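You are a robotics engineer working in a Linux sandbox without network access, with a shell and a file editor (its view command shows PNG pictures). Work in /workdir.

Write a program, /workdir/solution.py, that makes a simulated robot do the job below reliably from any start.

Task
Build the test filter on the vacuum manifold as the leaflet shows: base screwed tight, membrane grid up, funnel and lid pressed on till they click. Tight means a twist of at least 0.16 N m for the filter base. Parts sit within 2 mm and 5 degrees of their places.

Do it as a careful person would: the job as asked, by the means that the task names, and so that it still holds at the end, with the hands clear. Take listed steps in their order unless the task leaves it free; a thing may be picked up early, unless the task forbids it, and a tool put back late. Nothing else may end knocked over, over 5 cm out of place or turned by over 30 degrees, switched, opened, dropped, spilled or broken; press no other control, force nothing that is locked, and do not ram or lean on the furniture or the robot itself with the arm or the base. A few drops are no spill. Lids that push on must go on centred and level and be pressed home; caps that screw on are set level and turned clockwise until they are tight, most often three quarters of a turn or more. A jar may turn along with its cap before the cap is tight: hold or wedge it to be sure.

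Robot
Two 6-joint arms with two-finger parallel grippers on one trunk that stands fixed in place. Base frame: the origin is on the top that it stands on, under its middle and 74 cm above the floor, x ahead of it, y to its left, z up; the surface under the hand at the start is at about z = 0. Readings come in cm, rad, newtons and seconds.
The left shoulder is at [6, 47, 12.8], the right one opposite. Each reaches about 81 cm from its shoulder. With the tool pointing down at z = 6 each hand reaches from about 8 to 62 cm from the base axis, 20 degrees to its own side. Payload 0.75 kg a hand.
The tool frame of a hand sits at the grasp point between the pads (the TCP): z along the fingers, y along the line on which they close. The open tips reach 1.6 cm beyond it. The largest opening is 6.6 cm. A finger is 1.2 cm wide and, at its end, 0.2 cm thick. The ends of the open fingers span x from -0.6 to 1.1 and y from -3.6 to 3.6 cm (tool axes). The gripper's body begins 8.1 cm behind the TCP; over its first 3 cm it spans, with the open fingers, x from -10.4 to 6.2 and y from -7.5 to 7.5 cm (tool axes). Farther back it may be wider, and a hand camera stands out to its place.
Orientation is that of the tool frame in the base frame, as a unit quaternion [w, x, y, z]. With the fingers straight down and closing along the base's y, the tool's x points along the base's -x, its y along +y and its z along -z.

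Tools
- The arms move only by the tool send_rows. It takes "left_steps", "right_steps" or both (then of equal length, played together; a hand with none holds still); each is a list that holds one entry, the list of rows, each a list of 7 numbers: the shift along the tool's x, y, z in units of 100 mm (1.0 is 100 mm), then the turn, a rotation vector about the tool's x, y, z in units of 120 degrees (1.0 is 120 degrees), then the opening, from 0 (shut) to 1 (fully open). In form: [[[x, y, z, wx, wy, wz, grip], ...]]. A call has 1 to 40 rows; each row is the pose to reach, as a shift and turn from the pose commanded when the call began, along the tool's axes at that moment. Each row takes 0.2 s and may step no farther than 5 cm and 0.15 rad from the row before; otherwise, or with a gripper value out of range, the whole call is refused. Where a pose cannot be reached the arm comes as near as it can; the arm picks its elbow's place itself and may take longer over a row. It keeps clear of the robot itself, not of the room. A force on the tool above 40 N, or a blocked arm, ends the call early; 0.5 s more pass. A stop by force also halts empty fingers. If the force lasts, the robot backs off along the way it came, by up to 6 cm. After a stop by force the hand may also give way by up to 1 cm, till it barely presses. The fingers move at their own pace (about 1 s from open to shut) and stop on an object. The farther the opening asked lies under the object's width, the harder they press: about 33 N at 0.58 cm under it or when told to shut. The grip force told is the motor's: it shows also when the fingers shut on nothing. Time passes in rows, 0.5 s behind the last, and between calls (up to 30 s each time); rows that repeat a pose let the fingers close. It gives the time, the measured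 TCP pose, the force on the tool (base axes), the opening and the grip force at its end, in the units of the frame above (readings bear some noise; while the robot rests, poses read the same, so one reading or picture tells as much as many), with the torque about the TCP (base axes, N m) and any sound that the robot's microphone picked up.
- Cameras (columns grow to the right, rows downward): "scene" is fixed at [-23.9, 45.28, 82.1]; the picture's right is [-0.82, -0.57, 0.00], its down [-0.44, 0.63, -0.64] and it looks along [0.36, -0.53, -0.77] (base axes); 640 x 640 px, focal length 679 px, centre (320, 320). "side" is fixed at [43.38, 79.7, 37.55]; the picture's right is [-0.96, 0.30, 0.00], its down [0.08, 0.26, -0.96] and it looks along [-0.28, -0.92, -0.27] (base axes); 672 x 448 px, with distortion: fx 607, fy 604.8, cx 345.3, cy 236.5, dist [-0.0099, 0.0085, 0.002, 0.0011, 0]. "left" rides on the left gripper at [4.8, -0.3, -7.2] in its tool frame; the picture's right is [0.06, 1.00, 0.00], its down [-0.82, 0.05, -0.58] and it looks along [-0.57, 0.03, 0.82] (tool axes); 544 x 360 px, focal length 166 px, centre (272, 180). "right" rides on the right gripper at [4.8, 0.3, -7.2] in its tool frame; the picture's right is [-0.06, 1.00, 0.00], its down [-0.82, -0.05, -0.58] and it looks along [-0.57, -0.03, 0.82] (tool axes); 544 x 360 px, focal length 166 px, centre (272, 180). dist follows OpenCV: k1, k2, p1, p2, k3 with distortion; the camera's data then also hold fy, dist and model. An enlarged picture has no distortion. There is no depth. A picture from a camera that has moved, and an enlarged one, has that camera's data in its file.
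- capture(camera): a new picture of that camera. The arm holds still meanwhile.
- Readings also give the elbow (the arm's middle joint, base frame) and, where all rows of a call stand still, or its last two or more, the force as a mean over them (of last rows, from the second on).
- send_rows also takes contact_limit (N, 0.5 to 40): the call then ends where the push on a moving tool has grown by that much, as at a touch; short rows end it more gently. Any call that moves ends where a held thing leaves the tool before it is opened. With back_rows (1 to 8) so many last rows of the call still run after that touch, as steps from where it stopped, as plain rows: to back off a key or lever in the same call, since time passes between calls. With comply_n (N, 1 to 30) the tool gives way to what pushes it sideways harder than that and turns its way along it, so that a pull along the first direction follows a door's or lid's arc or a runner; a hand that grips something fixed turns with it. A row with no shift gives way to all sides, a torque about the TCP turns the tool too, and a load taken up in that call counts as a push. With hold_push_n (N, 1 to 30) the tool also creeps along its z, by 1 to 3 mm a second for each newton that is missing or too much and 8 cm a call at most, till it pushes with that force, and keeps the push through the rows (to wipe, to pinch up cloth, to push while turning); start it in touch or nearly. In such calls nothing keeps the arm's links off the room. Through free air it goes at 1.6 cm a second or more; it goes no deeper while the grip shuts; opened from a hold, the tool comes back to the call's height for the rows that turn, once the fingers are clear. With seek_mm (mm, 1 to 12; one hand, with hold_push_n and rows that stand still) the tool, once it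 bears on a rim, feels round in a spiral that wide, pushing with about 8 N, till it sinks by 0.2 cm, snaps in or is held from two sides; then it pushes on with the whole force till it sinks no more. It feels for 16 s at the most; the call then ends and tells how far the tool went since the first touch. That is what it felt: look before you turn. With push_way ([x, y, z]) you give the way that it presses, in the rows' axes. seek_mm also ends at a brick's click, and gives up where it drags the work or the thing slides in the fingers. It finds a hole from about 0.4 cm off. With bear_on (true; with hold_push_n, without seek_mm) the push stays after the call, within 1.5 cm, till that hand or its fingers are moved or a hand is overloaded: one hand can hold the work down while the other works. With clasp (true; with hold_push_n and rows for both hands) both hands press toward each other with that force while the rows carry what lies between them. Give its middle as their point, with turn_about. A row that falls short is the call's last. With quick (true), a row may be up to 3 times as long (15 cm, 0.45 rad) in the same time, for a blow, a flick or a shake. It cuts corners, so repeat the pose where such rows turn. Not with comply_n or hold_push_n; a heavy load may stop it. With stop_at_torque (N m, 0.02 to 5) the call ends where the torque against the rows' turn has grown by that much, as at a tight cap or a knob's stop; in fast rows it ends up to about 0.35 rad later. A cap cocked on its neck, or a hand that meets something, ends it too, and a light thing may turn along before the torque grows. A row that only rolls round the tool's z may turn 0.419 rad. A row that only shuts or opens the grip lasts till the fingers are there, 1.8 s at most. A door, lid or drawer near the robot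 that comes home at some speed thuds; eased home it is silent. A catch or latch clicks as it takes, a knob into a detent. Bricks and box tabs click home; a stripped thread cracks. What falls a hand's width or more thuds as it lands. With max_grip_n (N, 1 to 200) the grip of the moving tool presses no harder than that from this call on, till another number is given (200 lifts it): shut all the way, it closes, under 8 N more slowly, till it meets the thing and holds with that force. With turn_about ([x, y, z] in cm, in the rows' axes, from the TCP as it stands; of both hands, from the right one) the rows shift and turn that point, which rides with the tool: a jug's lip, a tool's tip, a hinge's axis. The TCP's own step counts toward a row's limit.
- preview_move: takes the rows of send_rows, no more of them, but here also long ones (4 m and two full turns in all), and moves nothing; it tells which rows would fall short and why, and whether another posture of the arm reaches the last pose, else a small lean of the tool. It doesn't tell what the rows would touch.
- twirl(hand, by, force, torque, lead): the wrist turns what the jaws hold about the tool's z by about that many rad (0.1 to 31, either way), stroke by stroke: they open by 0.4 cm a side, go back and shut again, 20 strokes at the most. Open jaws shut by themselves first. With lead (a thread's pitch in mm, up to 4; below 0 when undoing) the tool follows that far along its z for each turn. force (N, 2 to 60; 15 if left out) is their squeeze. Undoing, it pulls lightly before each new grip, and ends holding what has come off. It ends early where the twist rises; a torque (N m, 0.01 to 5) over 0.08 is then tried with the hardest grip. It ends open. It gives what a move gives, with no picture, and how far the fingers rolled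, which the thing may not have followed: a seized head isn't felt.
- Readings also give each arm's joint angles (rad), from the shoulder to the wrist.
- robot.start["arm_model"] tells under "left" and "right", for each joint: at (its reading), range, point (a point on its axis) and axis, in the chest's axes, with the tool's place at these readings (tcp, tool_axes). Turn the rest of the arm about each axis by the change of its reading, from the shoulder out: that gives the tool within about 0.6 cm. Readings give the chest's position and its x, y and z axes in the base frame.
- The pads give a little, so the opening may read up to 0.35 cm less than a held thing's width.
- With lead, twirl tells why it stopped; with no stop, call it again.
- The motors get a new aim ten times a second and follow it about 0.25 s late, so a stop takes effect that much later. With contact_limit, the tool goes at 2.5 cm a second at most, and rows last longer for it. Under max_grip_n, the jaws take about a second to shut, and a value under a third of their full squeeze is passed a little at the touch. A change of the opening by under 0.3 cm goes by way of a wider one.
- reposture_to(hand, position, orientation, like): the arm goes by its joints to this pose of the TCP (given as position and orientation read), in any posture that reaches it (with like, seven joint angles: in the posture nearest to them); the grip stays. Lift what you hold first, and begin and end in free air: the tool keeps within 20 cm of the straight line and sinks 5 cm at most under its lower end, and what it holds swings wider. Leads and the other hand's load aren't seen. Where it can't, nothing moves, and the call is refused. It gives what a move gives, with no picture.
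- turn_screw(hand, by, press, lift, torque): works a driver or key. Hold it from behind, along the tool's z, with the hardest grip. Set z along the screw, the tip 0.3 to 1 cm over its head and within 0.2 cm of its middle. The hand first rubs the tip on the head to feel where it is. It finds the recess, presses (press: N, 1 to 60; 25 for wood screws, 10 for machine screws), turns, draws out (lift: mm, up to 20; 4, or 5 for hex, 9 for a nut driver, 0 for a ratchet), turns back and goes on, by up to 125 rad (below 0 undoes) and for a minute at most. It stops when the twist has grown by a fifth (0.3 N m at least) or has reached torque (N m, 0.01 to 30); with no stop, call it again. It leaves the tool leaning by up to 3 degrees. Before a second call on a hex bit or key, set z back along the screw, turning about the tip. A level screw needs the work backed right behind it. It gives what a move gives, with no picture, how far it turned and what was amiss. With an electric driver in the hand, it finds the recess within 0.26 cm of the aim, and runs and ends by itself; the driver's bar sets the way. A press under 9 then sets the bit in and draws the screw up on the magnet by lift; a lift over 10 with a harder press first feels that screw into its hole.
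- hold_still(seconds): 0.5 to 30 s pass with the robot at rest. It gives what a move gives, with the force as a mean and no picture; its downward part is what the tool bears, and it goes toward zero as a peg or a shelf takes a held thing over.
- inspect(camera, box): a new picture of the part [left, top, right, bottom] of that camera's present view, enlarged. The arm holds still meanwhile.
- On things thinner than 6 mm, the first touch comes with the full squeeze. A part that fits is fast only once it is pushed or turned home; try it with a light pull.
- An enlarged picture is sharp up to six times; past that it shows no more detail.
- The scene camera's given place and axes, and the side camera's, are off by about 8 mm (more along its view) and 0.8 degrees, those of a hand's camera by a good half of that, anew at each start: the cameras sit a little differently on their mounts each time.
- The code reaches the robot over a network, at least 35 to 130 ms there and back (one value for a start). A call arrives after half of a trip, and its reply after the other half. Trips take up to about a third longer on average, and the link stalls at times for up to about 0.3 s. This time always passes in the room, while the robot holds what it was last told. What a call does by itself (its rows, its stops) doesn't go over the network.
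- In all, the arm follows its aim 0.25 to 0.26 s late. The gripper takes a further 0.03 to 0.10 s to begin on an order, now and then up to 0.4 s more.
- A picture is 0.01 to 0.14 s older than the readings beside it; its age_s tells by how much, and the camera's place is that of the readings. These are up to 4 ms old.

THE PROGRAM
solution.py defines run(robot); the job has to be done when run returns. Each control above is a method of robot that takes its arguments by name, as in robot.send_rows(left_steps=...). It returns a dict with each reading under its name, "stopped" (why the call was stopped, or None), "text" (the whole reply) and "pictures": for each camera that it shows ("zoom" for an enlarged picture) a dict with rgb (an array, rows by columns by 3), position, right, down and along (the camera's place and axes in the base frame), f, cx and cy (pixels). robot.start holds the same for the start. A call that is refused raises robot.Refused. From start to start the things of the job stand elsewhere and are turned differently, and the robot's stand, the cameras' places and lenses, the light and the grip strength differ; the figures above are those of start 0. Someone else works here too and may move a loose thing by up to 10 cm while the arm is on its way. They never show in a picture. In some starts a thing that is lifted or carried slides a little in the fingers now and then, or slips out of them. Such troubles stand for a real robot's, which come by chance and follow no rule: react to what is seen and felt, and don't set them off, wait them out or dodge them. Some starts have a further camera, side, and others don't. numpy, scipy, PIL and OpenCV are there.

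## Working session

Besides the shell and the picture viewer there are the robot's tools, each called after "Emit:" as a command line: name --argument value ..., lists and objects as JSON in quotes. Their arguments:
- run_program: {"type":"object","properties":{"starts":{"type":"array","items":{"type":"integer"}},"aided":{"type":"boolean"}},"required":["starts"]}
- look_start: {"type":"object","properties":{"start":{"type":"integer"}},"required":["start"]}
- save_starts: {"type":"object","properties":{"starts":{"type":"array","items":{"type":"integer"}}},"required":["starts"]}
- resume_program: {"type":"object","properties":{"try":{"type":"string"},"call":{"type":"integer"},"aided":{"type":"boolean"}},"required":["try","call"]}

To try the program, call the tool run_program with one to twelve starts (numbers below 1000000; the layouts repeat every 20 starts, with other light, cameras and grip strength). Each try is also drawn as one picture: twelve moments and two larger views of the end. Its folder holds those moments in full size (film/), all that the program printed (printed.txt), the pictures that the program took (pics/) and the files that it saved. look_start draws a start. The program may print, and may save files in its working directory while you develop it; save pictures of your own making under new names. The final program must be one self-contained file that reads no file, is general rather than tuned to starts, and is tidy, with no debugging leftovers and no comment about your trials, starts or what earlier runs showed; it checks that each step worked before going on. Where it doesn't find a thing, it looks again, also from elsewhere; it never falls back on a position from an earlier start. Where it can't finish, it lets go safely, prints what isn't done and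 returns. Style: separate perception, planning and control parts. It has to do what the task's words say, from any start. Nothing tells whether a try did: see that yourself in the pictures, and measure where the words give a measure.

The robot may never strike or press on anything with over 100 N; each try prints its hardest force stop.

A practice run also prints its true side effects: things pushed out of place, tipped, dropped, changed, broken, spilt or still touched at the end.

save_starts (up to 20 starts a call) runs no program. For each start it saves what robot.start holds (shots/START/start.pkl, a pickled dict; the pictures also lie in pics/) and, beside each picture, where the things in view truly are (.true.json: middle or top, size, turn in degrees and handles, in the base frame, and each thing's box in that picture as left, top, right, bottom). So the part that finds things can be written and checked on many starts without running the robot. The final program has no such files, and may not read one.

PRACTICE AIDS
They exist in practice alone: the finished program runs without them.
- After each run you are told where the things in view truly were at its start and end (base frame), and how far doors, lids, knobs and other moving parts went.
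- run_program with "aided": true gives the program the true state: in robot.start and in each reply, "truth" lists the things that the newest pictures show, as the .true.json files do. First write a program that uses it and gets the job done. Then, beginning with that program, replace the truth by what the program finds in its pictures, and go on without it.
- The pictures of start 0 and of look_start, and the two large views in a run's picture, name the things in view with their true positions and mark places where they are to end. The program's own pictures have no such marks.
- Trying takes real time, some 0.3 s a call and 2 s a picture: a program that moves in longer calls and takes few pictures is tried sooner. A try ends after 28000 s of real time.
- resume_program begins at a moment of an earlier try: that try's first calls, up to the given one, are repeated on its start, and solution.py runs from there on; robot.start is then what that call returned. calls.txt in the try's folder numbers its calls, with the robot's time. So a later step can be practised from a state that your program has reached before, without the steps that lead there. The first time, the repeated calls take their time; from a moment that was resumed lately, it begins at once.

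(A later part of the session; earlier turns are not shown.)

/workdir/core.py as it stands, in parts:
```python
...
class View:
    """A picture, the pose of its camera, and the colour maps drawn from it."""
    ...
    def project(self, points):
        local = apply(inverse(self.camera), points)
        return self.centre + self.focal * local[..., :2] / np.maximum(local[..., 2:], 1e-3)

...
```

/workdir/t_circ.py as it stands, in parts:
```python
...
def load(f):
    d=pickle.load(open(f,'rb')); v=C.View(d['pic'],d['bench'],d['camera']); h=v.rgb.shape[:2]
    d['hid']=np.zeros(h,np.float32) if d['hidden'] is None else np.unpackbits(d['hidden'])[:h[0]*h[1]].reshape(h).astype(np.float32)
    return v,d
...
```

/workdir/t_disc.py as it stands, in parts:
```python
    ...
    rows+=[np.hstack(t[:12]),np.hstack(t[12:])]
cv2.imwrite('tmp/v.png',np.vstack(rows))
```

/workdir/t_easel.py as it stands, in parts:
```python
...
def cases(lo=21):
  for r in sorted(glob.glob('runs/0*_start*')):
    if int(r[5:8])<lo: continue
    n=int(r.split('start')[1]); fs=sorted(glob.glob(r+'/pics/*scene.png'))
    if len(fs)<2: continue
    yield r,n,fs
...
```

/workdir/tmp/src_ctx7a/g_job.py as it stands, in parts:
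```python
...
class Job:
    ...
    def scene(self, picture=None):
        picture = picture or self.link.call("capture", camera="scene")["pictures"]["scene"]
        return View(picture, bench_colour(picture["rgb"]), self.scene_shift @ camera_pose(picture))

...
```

View /workdir/runs/076_start413/film.png

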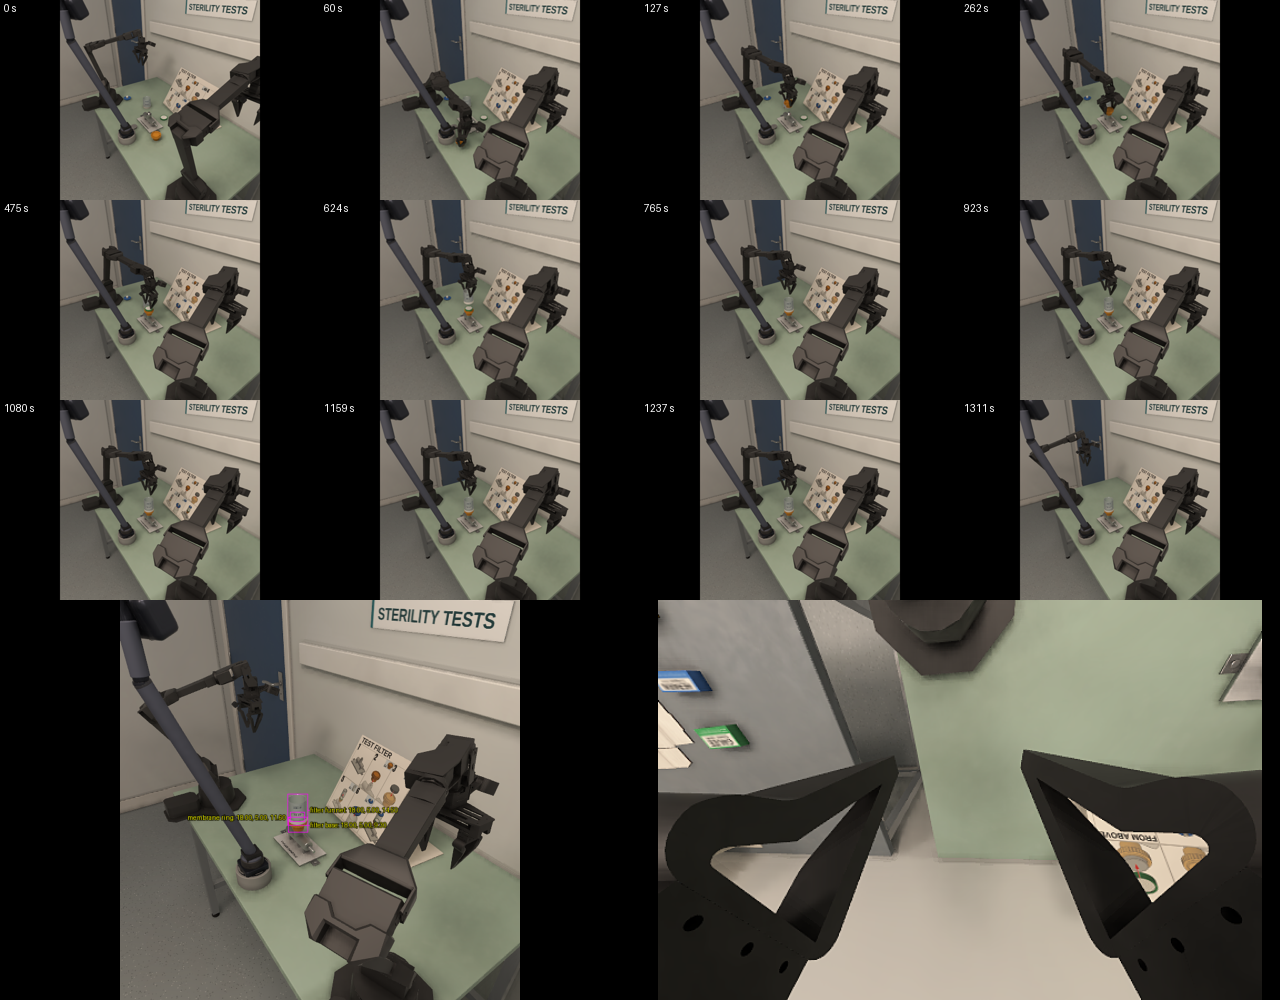

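Emit:
run_program --starts '[422,423,424,425,426,427,428,429,430,431,432,433]'

```text
start 422: the program ran to its end; ended at 744 s after 811 calls; force stops 0; side effects: none; picture: runs/077_start422/film.png
truly, at the start (base frame, cm): support disc middle [20.0, 6.1, 0.5], turned 104.0 degrees; membrane ring middle [8.5, 22.5, 0.5], turned 56.0 degrees; filter base middle [17.5, 21.3, 1.8], turned 28.0 degrees; filter funnel middle [7.7, -12.4, 3.8], turned -51.0 degrees; vented lid middle [22.4, -9.0, 1.3], turned 22.0 degrees
truly, at the end (base frame, cm): support disc middle [12.0, 5.0, 11.2], turned -79.0 degrees; membrane ring middle [12.0, 5.0, 11.6], turned 96.0 degrees; filter base middle [12.0, 5.0, 9.3], turned 118.0 degrees; filter funnel middle [12.0, 5.0, 14.5], turned 15.0 degrees; vented lid middle [12.0, 5.0, 18.8], turned 96.0 degrees
The filter is built.

start 423: the program ran to its end; ended at 675 s after 693 calls; force stops 0; side effects: none; picture: runs/077_start423/film.png
truly, at the start (base frame, cm): support disc middle [30.8, 11.8, 0.5], turned 0.0 degrees; membrane ring middle [12.6, -25.7, 0.5], turned 63.0 degrees; filter base middle [29.6, -10.3, 1.8], turned -116.0 degrees; filter funnel middle [9.5, 32.3, 3.8], turned 40.0 degrees; vented lid middle [0.6, 20.4, 1.3], turned -17.0 degrees; leaflet middle [48.9, -1.4, 13.3], turned -89.0 degrees
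truly, at the end (base frame, cm): support disc middle [18.0, 5.0, 11.2], turned 54.0 degrees; membrane ring middle [18.0, 5.0, 11.6], turned 115.0 degrees; filter base middle [18.0, 5.0, 9.3], turned -45.0 degrees; filter funnel middle [18.0, 5.0, 14.5], turned 112.0 degrees; vented lid middle [18.0, 5.0, 18.8], turned 83.0 degrees
The filter is built.

start 424: the program ran to its end; ended at 636 s after 677 calls; force stops 0; side effects: none; picture: runs/077_start424/film.png
truly, at the start (base frame, cm): support disc middle [24.1, 39.6, 0.5], turned -73.0 degrees; membrane ring middle [5.7, -9.3, 0.5], turned 128.0 degrees; filter base middle [20.1, -17.1, 1.8], turned -146.0 degrees; filter funnel middle [9.1, 12.6, 3.8], turned 50.0 degrees; vented lid middle [16.2, 28.8, 1.3], turned 50.0 degrees
truly, at the end (base frame, cm): support disc middle [18.0, 5.0, 11.2], turned -53.0 degrees; membrane ring middle [18.0, 5.0, 11.6], turned -126.0 degrees; filter base middle [18.0, 5.0, 9.3], turned 77.0 degrees; filter funnel middle [18.0, 5.0, 14.5], turned 136.0 degrees; vented lid middle [18.0, 5.0, 18.8], turned 110.0 degrees
The filter is built.

start 425: the program ran to its end; ended at 784 s after 896 calls; force stops 0; side effects: none; picture: runs/077_start425/film.png
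truly, at the start (base frame, cm): support disc middle [1.5, 8.7, 0.5], turned -96.0 degrees; membrane ring middle [25.8, -7.9, 0.5], turned -130.0 degrees; filter base middle [15.4, -15.4, 1.8], turned 73.0 degrees; filter funnel middle [3.7, -11.6, 3.8], turned -136.0 degrees; vented lid middle [24.7, 19.9, 1.3], turned 10.0 degrees; leaflet middle [47.2, -3.9, 13.3], turned -96.0 degrees
truly, at the end (base frame, cm): support disc middle [18.0, 5.0, 11.2], turned 30.0 degrees; membrane ring middle [18.0, 5.0, 11.6], turned -64.0 degrees; filter base middle [18.0, 5.0, 9.3], turned 134.0 degrees; filter funnel middle [18.0, 5.0, 14.5], turned -84.0 degrees; vented lid middle [18.0, 5.0, 18.8], turned 67.0 degrees
support disc: it is not seen clearly
support disc: stopped in row 22 (left hand): the held thing left the tool; the commanded pose is now the measured one
The filter is built.

start 426: the program ran to its end; ended at 679 s after 747 calls; force stops 0; side effects: none; picture: runs/077_start426/film.png
truly, at the start (base frame, cm): support disc middle [7.4, 10.0, 0.5], turned -177.0 degrees; membrane ring middle [11.3, -23.1, 0.5], turned -93.0 degrees; filter base middle [10.8, -7.4, 1.8], turned 85.0 degrees; filter funnel middle [15.4, 16.0, 3.8], turned -48.0 degrees; vented lid middle [35.7, 10.1, 1.3], turned 85.0 degrees; leaflet middle [43.6, -18.9, 13.3], turned -91.0 degrees
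truly, at the end (base frame, cm): support disc middle [18.0, -5.0, 11.2], turned 109.0 degrees; membrane ring middle [18.0, -5.0, 11.6], turned 174.0 degrees; filter base middle [18.0, -5.0, 9.3], turned 97.0 degrees; filter funnel middle [18.0, -5.0, 14.5], turned -142.0 degrees; vented lid middle [18.0, -5.0, 18.8], turned -6.0 degrees; leaflet middle [43.6, -18.9, 13.3], turned -91.0 degrees
The filter is built.

start 427: the program ran to its end; ended at 736 s after 782 calls; force stops 0; side effects: none; picture: runs/077_start427/film.png
truly, at the start (base frame, cm): support disc middle [15.5, -33.2, 0.5], turned 70.0 degrees; membrane ring middle [30.1, 22.3, 0.5], turned 76.0 degrees; filter base middle [20.6, 4.8, 1.8], turned 36.0 degrees; filter funnel middle [28.2, -21.6, 3.8], turned -65.0 degrees; vented lid middle [30.2, -8.8, 1.3], turned 12.0 degrees
truly, at the end (base frame, cm): support disc middle [12.0, 5.0, 11.2], turned 74.0 degrees; membrane ring middle [12.0, 5.0, 11.6], turned 121.0 degrees; filter base middle [12.0, 5.0, 9.3], turned -143.0 degrees; filter funnel middle [12.0, 5.0, 14.5], turned 5.0 degrees; vented lid middle [12.0, 5.0, 18.8], turned 84.0 degrees
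The filter is built.

start 428: the program ran to its end; ended at 718 s after 773 calls; force stops 0; side effects: none; picture: runs/077_start428/film.png
truly, at the start (base frame, cm): support disc middle [7.1, -10.0, 0.5], turned 51.0 degrees; membrane ring middle [18.5, -21.1, 0.5], turned 75.0 degrees; filter base middle [29.5, -31.5, 1.8], turned -149.0 degrees; filter funnel middle [22.0, 22.3, 3.8], turned 17.0 degrees; vented lid middle [9.5, 14.9, 1.3], turned -28.0 degrees; leaflet middle [39.1, 2.0, 13.3], turned -88.0 degrees
truly, at the end (base frame, cm): support disc middle [18.0, -5.0, 11.2], turned -22.0 degrees; membrane ring middle [18.0, -5.0, 11.6], turned 12.0 degrees; filter base middle [18.0, -5.0, 9.3], turned -166.0 degrees; filter funnel middle [18.0, -5.0, 14.5], turned -99.0 degrees; vented lid middle [18.0, -5.0, 18.8], turned -129.0 degrees
The filter is built.

start 429: the program ran to its end; ended at 802 s after 913 calls; force stops 0; side effects: none; picture: runs/077_start429/film.png
truly, at the start (base frame, cm): support disc middle [9.4, -5.5, 0.5], turned -36.0 degrees; membrane ring middle [10.2, -17.2, 0.5], turned 62.0 degrees; filter base middle [2.4, -29.6, 1.8], turned -68.0 degrees; filter funnel middle [16.0, 29.9, 3.8], turned 58.0 degrees; vented lid middle [9.9, 5.3, 1.3], turned -101.0 degrees; leaflet middle [42.8, -15.9, 13.3], turned -90.0 degrees
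truly, at the end (base frame, cm): support disc middle [18.0, -5.0, 11.2], turned 41.0 degrees; membrane ring middle [18.0, -5.0, 11.6], turned -21.0 degrees; filter base middle [18.0, -5.0, 9.3], turned -169.0 degrees; filter funnel middle [18.0, -5.0, 14.5], turned -23.0 degrees; vented lid middle [18.0, -5.0, 18.8], turned 85.0 degrees; leaflet middle [42.8, -15.9, 13.3], turned -90.0 degrees
vented lid: it is not seen clearly
The filter is built.

start 430: the program ran to its end; ended at 834 s after 906 calls; force stops 0; side effects: none; picture: runs/077_start430/film.png
truly, at the start (base frame, cm): support disc middle [33.7, 19.5, 0.5], turned -33.0 degrees; membrane ring middle [9.7, -0.1, 0.5], turned 153.0 degrees; filter base middle [3.1, -20.1, 1.8], turned 33.0 degrees; filter funnel middle [20.9, 19.4, 3.8], turned -125.0 degrees; vented lid middle [10.7, 18.4, 1.3], turned 45.0 degrees; leaflet middle [38.5, -11.5, 13.3], turned -104.0 degrees
truly, at the end (base frame, cm): support disc middle [18.0, -5.0, 11.2], turned 151.0 degrees; membrane ring middle [18.0, -5.1, 11.6], turned 143.0 degrees; filter base middle [18.0, -5.0, 9.3], turned -63.0 degrees; filter funnel middle [18.0, -5.0, 14.5], turned 122.0 degrees; vented lid middle [18.0, -5.0, 18.8], turned -103.0 degrees; leaflet middle [38.5, -11.5, 13.3], turned -104.0 degrees
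vented lid: it is not seen clearly
The filter is built.

start 431: the program ran to its end; ended at 647 s after 708 calls; force stops 0; side effects: none; picture: runs/077_start431/film.png
truly, at the start (base frame, cm): support disc middle [2.9, 24.9, 0.5], turned -144.0 degrees; membrane ring middle [15.5, -18.4, 0.5], turned -47.0 degrees; filter base middle [33.1, -4.1, 1.8], turned 162.0 degrees; filter funnel middle [3.4, 12.0, 3.8], turned 160.0 degrees; vented lid middle [17.8, 36.9, 1.3], turned 104.0 degrees; leaflet middle [50.1, 8.3, 13.3], turned -88.0 degrees
truly, at the end (base frame, cm): support disc middle [18.0, 5.0, 11.2], turned -41.0 degrees; membrane ring middle [18.0, 5.0, 11.6], turned 7.0 degrees; filter base middle [18.0, 5.0, 9.3], turned -124.0 degrees; filter funnel middle [18.0, 5.0, 14.5], turned -132.0 degrees; vented lid middle [18.0, 5.0, 18.8], turned 137.0 degrees
The filter is built.

start 432: the program ran to its end; ended at 656 s after 699 calls; force stops 0; side effects: none; picture: runs/077_start432/film.png
truly, at the start (base frame, cm): support disc middle [31.0, 9.1, 0.5], turned 149.0 degrees; membrane ring middle [25.3, 23.0, 0.5], turned -76.0 degrees; filter base middle [22.5, 13.5, 1.8], turned 134.0 degrees; filter funnel middle [16.4, -8.6, 3.8], turned 64.0 degrees; vented lid middle [14.3, -21.5, 1.3], turned -28.0 degrees
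truly, at the end (base frame, cm): support disc middle [12.0, 5.0, 11.2], turned -153.0 degrees; membrane ring middle [12.0, 5.0, 11.6], turned -26.0 degrees; filter base middle [12.0, 5.0, 9.3], turned 156.0 degrees; filter funnel middle [12.0, 5.0, 14.5], turned 128.0 degrees; vented lid middle [12.0, 5.0, 18.8], turned -2.0 degrees
The filter is built.

start 433: the program ran to its end; ended at 519 s after 607 calls; force stops 0; side effects: none; picture: runs/077_start433/film.png
truly, at the start (base frame, cm): support disc middle [7.8, 7.1, 0.5], turned 143.0 degrees; membrane ring middle [28.8, 4.2, 0.5], turned -121.0 degrees; filter base middle [14.0, -9.1, 1.8], turned -40.0 degrees; filter funnel middle [26.6, 22.9, 3.8], turned -30.0 degrees; vented lid middle [19.3, 41.7, 1.3], turned -4.0 degrees
truly, at the end (base frame, cm): support disc middle [18.0, 5.0, 11.2], turned 110.0 degrees; membrane ring middle [18.0, 5.0, 11.6], turned -74.0 degrees; filter base middle [18.0, 5.0, 9.3], turned 76.0 degrees; filter funnel middle [18.0, 5.0, 14.5], turned 19.0 degrees; vented lid middle [18.0, 5.0, 18.8], turned 11.0 degrees
The filter is built.
```

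Emit:
run_program --starts '[434,435,436,437,438,439,440,441,442,443,444,445]'

```text
start 434: the program ran to its end; ended at 739 s after 854 calls; force stops 0; side effects: none; picture: runs/078_start434/film.png
truly, at the start (base frame, cm): support disc middle [10.3, 6.3, 0.5], turned 103.0 degrees; membrane ring middle [19.0, -41.1, 0.5], turned -3.0 degrees; filter base middle [25.2, -23.9, 1.8], turned -106.0 degrees; filter funnel middle [11.9, 24.0, 3.8], turned -71.0 degrees; vented lid middle [22.7, 10.4, 1.3], turned -148.0 degrees; leaflet middle [46.3, -11.5, 13.3], turned -87.0 degrees
truly, at the end (base frame, cm): support disc middle [18.0, -5.0, 11.2], turned 17.0 degrees; membrane ring middle [18.0, -5.0, 11.6], turned -35.0 degrees; filter base middle [18.0, -5.0, 9.3], turned 160.0 degrees; filter funnel middle [18.0, -5.0, 14.5], turned -122.0 degrees; vented lid middle [18.0, -5.0, 18.8], turned 157.0 degrees; leaflet middle [46.3, -11.5, 13.3], turned -87.0 degrees
filter base: it is not seen clearly
vented lid: stopped in row 1 (left hand): the held thing left the tool; the commanded pose is now the measured one
The filter is built.

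start 435: the program ran to its end; ended at 859 s after 872 calls; force stops 0; side effects: none; picture: runs/078_start435/film.png
truly, at the start (base frame, cm): support disc middle [19.9, 12.5, 0.5], turned 85.0 degrees; membrane ring middle [9.0, -8.5, 0.5], turned -27.0 degrees; filter base middle [17.2, -22.3, 1.8], turned 120.0 degrees; filter funnel middle [0.5, 29.7, 3.8], turned -40.0 degrees; vented lid middle [8.9, 12.8, 1.3], turned -94.0 degrees; leaflet middle [43.3, 6.9, 13.3], turned -79.0 degrees
truly, at the end (base frame, cm): support disc middle [18.0, -5.0, 11.2], turned 68.0 degrees; membrane ring middle [18.0, -5.0, 11.6], turned -22.0 degrees; filter base middle [18.0, -5.0, 9.3], turned 54.0 degrees; filter funnel middle [18.0, -5.0, 14.5], turned -81.0 degrees; vented lid middle [18.0, -5.0, 18.8], turned -109.0 degrees
membrane ring: it is not seen clearly
The filter is built.

start 436: the program ran to its end; ended at 1211 s after 1030 calls; force stops 0; side effects: none; picture: runs/078_start436/film.png
truly, at the start (base frame, cm): support disc middle [28.0, 10.9, 0.5], turned 34.0 degrees; membrane ring middle [18.6, -24.1, 0.5], turned 106.0 degrees; filter base middle [27.0, -33.6, 1.8], turned 145.0 degrees; filter funnel middle [7.0, -11.0, 3.8], turned -91.0 degrees; vented lid middle [11.2, 9.9, 1.3], turned 48.0 degrees; leaflet middle [43.9, -14.9, 13.3], turned -86.0 degrees
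truly, at the end (base frame, cm): support disc middle [18.0, -5.0, 11.2], turned -74.0 degrees; membrane ring middle [18.0, -5.0, 11.6], turned 45.0 degrees; filter base middle [18.0, -5.0, 9.3], turned 97.0 degrees; filter funnel middle [18.0, -5.0, 14.5], turned 174.0 degrees; vented lid middle [15.0, 3.6, 2.2], turned -103.0 degrees; leaflet middle [43.9, -14.9, 13.3], turned -86.0 degrees
vented lid: stopped in row 14 (right hand): the held thing left the tool; the commanded pose is now the measured one
vented lid: it was not found on the bench
vented lid: it was not found on the bench
vented lid: it was not found on the bench
vented lid: it was not found on the bench
vented lid: it was not found on the bench
vented lid: it was not found on the bench
vented lid: it was not found on the bench
vented lid: it was not found on the bench
Stopped: the vented lid could not be fitted.
Not done: vented lid.

start 437: the program ran to its end; ended at 753 s after 799 calls; force stops 0; side effects: none; picture: runs/078_start437/film.png
truly, at the start (base frame, cm): support disc middle [26.0, 5.1, 0.5], turned -139.0 degrees; membrane ring middle [24.0, 13.5, 0.5], turned -40.0 degrees; filter base middle [4.7, 12.4, 1.8], turned 89.0 degrees; filter funnel middle [20.2, -19.2, 3.8], turned -136.0 degrees; vented lid middle [20.2, -8.8, 1.3], turned 90.0 degrees
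truly, at the end (base frame, cm): support disc middle [12.0, 5.0, 11.2], turned -86.0 degrees; membrane ring middle [12.0, 5.0, 11.6], turned 26.0 degrees; filter base middle [12.0, 5.0, 9.3], turned 113.0 degrees; filter funnel middle [12.0, 5.0, 14.5], turned -59.0 degrees; vented lid middle [12.0, 5.0, 18.8], turned 146.0 degrees
filter funnel: it is not seen clearly
The filter is built.

start 438: the program ran to its end; ended at 671 s after 746 calls; force stops 0; side effects: none; picture: runs/078_start438/film.png
truly, at the start (base frame, cm): support disc middle [9.2, -0.7, 0.5], turned 115.0 degrees; membrane ring middle [14.6, -35.0, 0.5], turned -112.0 degrees; filter base middle [2.3, -14.4, 1.8], turned -175.0 degrees; filter funnel middle [13.9, 19.0, 3.8], turned -79.0 degrees; vented lid middle [35.7, 28.7, 1.3], turned -179.0 degrees; leaflet middle [36.4, -1.8, 13.3], turned -99.0 degrees
truly, at the end (base frame, cm): support disc middle [18.0, -5.0, 11.2], turned -33.0 degrees; membrane ring middle [18.0, -4.9, 11.6], turned -168.0 degrees; filter base middle [18.0, -5.0, 9.3], turned 121.0 degrees; filter funnel middle [18.0, -5.0, 14.5], turned -167.0 degrees; vented lid middle [18.0, -5.0, 18.8], turned 115.0 degrees
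The filter is built.

start 439: the program ran to its end; ended at 761 s after 799 calls; force stops 0; side effects: none; picture: runs/078_start439/film.png
truly, at the start (base frame, cm): support disc middle [5.0, -14.6, 0.5], turned 107.0 degrees; membrane ring middle [24.3, 10.7, 0.5], turned -101.0 degrees; filter base middle [15.3, 12.8, 1.8], turned -94.0 degrees; filter funnel middle [23.4, -4.0, 3.8], turned 62.0 degrees; vented lid middle [30.6, -34.7, 1.3], turned 159.0 degrees
truly, at the end (base frame, cm): support disc middle [12.0, -5.0, 11.2], turned 90.0 degrees; membrane ring middle [12.0, -5.0, 11.6], turned 22.0 degrees; filter base middle [12.0, -5.0, 9.3], turned 25.0 degrees; filter funnel middle [12.0, -5.0, 14.5], turned 9.0 degrees; vented lid middle [12.0, -5.0, 18.8], turned 131.0 degrees
The filter is built.

start 440: the program ran to its end; ended at 689 s after 756 calls; force stops 0; side effects: none; picture: runs/078_start440/film.png
truly, at the start (base frame, cm): support disc middle [31.2, 22.0, 0.5], turned 89.0 degrees; membrane ring middle [16.1, -36.8, 0.5], turned -167.0 degrees; filter base middle [28.6, -19.3, 1.8], turned 140.0 degrees; filter funnel middle [28.5, 1.0, 3.8], turned 145.0 degrees; vented lid middle [10.1, 32.0, 1.3], turned 159.0 degrees; leaflet middle [51.2, -4.2, 13.3], turned -89.0 degrees
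truly, at the end (base frame, cm): support disc middle [18.0, -5.0, 11.2], turned -57.0 degrees; membrane ring middle [18.0, -5.0, 11.6], turned 114.0 degrees; filter base middle [18.0, -5.0, 9.3], turned 90.0 degrees; filter funnel middle [18.0, -5.0, 14.5], turned 62.0 degrees; vented lid middle [18.0, -5.0, 18.8], turned 109.0 degrees
The filter is built.

start 441: the program ran to its end; ended at 859 s after 922 calls; force stops 0; side effects: none; picture: runs/078_start441/film.png
truly, at the start (base frame, cm): support disc middle [32.0, 16.6, 0.5], turned -159.0 degrees; membrane ring middle [6.0, -33.7, 0.5], turned -25.0 degrees; filter base middle [1.5, -14.9, 1.8], turned -5.0 degrees; filter funnel middle [19.5, 15.7, 3.8], turned 66.0 degrees; vented lid middle [0.1, 23.3, 1.3], turned -119.0 degrees; leaflet middle [43.5, -14.8, 13.3], turned -103.0 degrees
truly, at the end (base frame, cm): support disc middle [18.0, -5.0, 11.2], turned 146.0 degrees; membrane ring middle [18.0, -4.9, 11.6], turned -80.0 degrees; filter base middle [18.0, -5.0, 9.3], turned -59.0 degrees; filter funnel middle [18.0, -5.0, 14.5], turned 12.0 degrees; vented lid middle [18.0, -5.0, 18.8], turned -143.0 degrees; leaflet middle [43.5, -14.8, 13.3], turned -103.0 degrees
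The filter is built.

start 442: the program ran to its end; ended at 783 s after 885 calls; force stops 0; side effects: none; picture: runs/078_start442/film.png
truly, at the start (base frame, cm): support disc middle [20.0, 6.1, 0.5], turned 104.0 degrees; membrane ring middle [8.5, 22.5, 0.5], turned 56.0 degrees; filter base middle [17.5, 21.3, 1.8], turned 28.0 degrees; filter funnel middle [7.7, -12.4, 3.8], turned -51.0 degrees; vented lid middle [22.4, -9.0, 1.3], turned 22.0 degrees
truly, at the end (base frame, cm): support disc middle [12.0, 5.0, 11.2], turned -100.0 degrees; membrane ring middle [12.0, 5.0, 11.6], turned 98.0 degrees; filter base middle [12.0, 5.0, 9.3], turned 100.0 degrees; filter funnel middle [12.0, 5.0, 14.5], turned 61.0 degrees; vented lid middle [12.0, 5.0, 18.8], turned 99.0 degrees
filter funnel: it is not where it was seen
filter funnel: it is not where it was seen
The filter is built.

start 443: the program ran to its end; ended at 673 s after 694 calls; force stops 0; side effects: none; picture: runs/078_start443/film.png
truly, at the start (base frame, cm): support disc middle [30.8, 11.8, 0.5], turned 0.0 degrees; membrane ring middle [12.6, -25.7, 0.5], turned 63.0 degrees; filter base middle [29.6, -10.3, 1.8], turned -116.0 degrees; filter funnel middle [9.5, 32.3, 3.8], turned 40.0 degrees; vented lid middle [0.6, 20.4, 1.3], turned -17.0 degrees; leaflet middle [48.9, -1.4, 13.3], turned -89.0 degrees
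truly, at the end (base frame, cm): support disc middle [18.0, 5.0, 11.2], turned 54.0 degrees; membrane ring middle [18.0, 5.0, 11.6], turned 117.0 degrees; filter base middle [18.0, 5.0, 9.3], turned -44.0 degrees; filter funnel middle [18.0, 5.0, 14.5], turned 120.0 degrees; vented lid middle [18.0, 5.0, 18.8], turned 83.0 degrees
The filter is built.

start 444: the program ran to its end; ended at 803 s after 847 calls; force stops 0; side effects: none; picture: runs/078_start444/film.png
truly, at the start (base frame, cm): support disc middle [24.1, 39.6, 0.5], turned -73.0 degrees; membrane ring middle [5.7, -9.3, 0.5], turned 128.0 degrees; filter base middle [20.1, -17.1, 1.8], turned -146.0 degrees; filter funnel middle [9.1, 12.6, 3.8], turned 50.0 degrees; vented lid middle [16.2, 28.8, 1.3], turned 50.0 degrees
truly, at the end (base frame, cm): support disc middle [18.0, 5.0, 11.2], turned -54.0 degrees; membrane ring middle [18.0, 5.0, 11.6], turned -118.0 degrees; filter base middle [18.0, 5.0, 9.3], turned 74.0 degrees; filter funnel middle [18.0, 5.0, 14.5], turned 136.0 degrees; vented lid middle [18.0, 5.0, 18.8], turned 111.0 degrees
membrane ring: it is not seen clearly
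The filter is built.

start 445: the program ran to its end; ended at 1326 s after 1464 calls; force stops 0; side effects: none; picture: runs/078_start445/film.png
truly, at the start (base frame, cm): support disc middle [1.5, 8.7, 0.5], turned -96.0 degrees; membrane ring middle [25.8, -7.9, 0.5], turned -130.0 degrees; filter base middle [15.4, -15.4, 1.8], turned 73.0 degrees; filter funnel middle [3.7, -11.6, 3.8], turned -136.0 degrees; vented lid middle [24.7, 19.9, 1.3], turned 10.0 degrees; leaflet middle [47.2, -3.9, 13.3], turned -96.0 degrees
truly, at the end (base frame, cm): support disc middle [18.0, 5.0, 11.2], turned -36.0 degrees; membrane ring middle [18.0, 5.0, 11.6], turned -126.0 degrees; filter base middle [18.0, 5.0, 9.3], turned 134.0 degrees; filter funnel middle [18.0, 5.0, 14.5], turned -75.0 degrees; vented lid middle [18.0, 5.0, 18.8], turned 69.0 degrees
support disc: it is not where it was seen
support disc: it was not found on the bench
support disc: it was not found on the bench
support disc: it was not found on the bench
membrane ring: it is not seen clearly
The filter is built.
```

```bash
cd /workdir && python3 - <<'E'
import glob,cv2,json,numpy as np
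from core import *
num=lambda f:int(f.split('/')[-1].split('_')[0])
d='/workdir/runs/078_start436/pics/'
fs=sorted(glob.glob(d+'*scene.png')+glob.glob(d+'*right.png')+glob.glob(d+'*left.png'),key=num); t=[]
for f in fs[-15:]:
    p=json.load(open(f[:-3]+'json')); im=cv2.imread(f); p['rgb']=im[:,:,::-1].copy(); v=View(p,np.zeros(3)); u=v.project(np.array([15,3.6,2.2]))
    r=v.focal*7/np.linalg.norm(v.camera[:3,3]-(15,3.6,2.2))
    c=cv2.resize(cv2.getRectSubPix(im,(int(2*r),int(2*r)),tuple(map(float,np.clip(u,-500,1500)))),(320,320),interpolation=cv2.INTER_CUBIC); cv2.putText(c,f.split('/')[-1][:-4],(2,16),0,.55,(0,255,255),2); t.append(c)
cv2.imwrite('tmp/v.png',np.vstack([np.hstack(t[i:i+5]) for i in (0,5,10)]))
E
```

```text
(no output)
```

View /workdir/tmp/v.png

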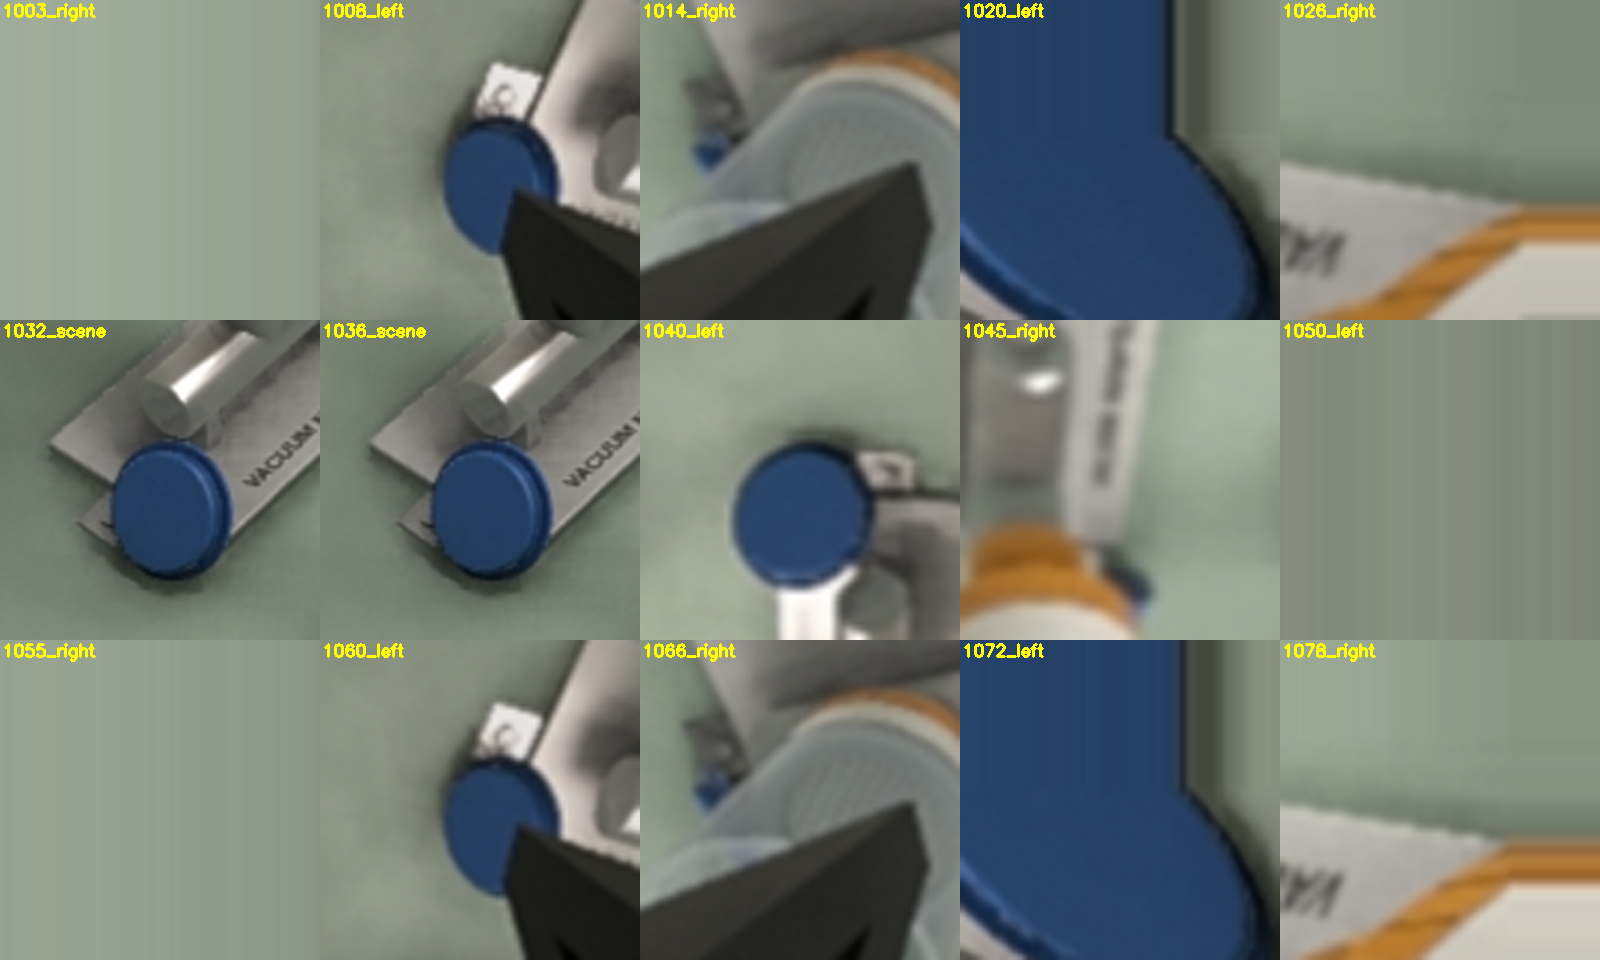

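```bash
cd /workdir && cmp solution.py final_v9.py && echo "solution.py is the tested file"; grep -nE "open\(|import dev|truth|pickle|sys\." solution.py; grep -n "^import\|^from\|^def run" solution.py; (cd /tmp/sm && python3 -c "import runpy; runpy.run_path('/workdir/solution.py'); print('loads')"); echo "built: $(grep -l 'The filter is built' runs/07[678]_*/printed.txt | wc -l) of $(ls -d runs/07[678]_* | wc -l)"; grep -c "left the tool" runs/07[678]_*/printed.txt | grep -v ":0"
```

```text
solution.py is the tested file
9:import re
10:from contextlib import suppress
11:from dataclasses import dataclass, replace
12:from itertools import product
14:import cv2
15:import numpy as np
16:from scipy.ndimage import gaussian_filter1d, maximum_filter
17:from scipy.spatial.transform import Rotation
1680:def run(robot):
loads
built: 34 of 36
runs/076_start412/printed.txt:2
runs/076_start413/printed.txt:2
runs/076_start414/printed.txt:1
runs/077_start425/printed.txt:1
runs/078_start434/printed.txt:1
runs/078_start436/printed.txt:1
```

```bash
cd /workdir && cmp solution.py final_v9.py && echo identical && python3 -c "import solution; print('loads', callable(solution.run))" && wc -l solution.py && grep -nE "open\(|imwrite|pickle|truth|np\.load|np\.save" solution.py | head
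```

```text
identical
loads True
1688 solution.py
```

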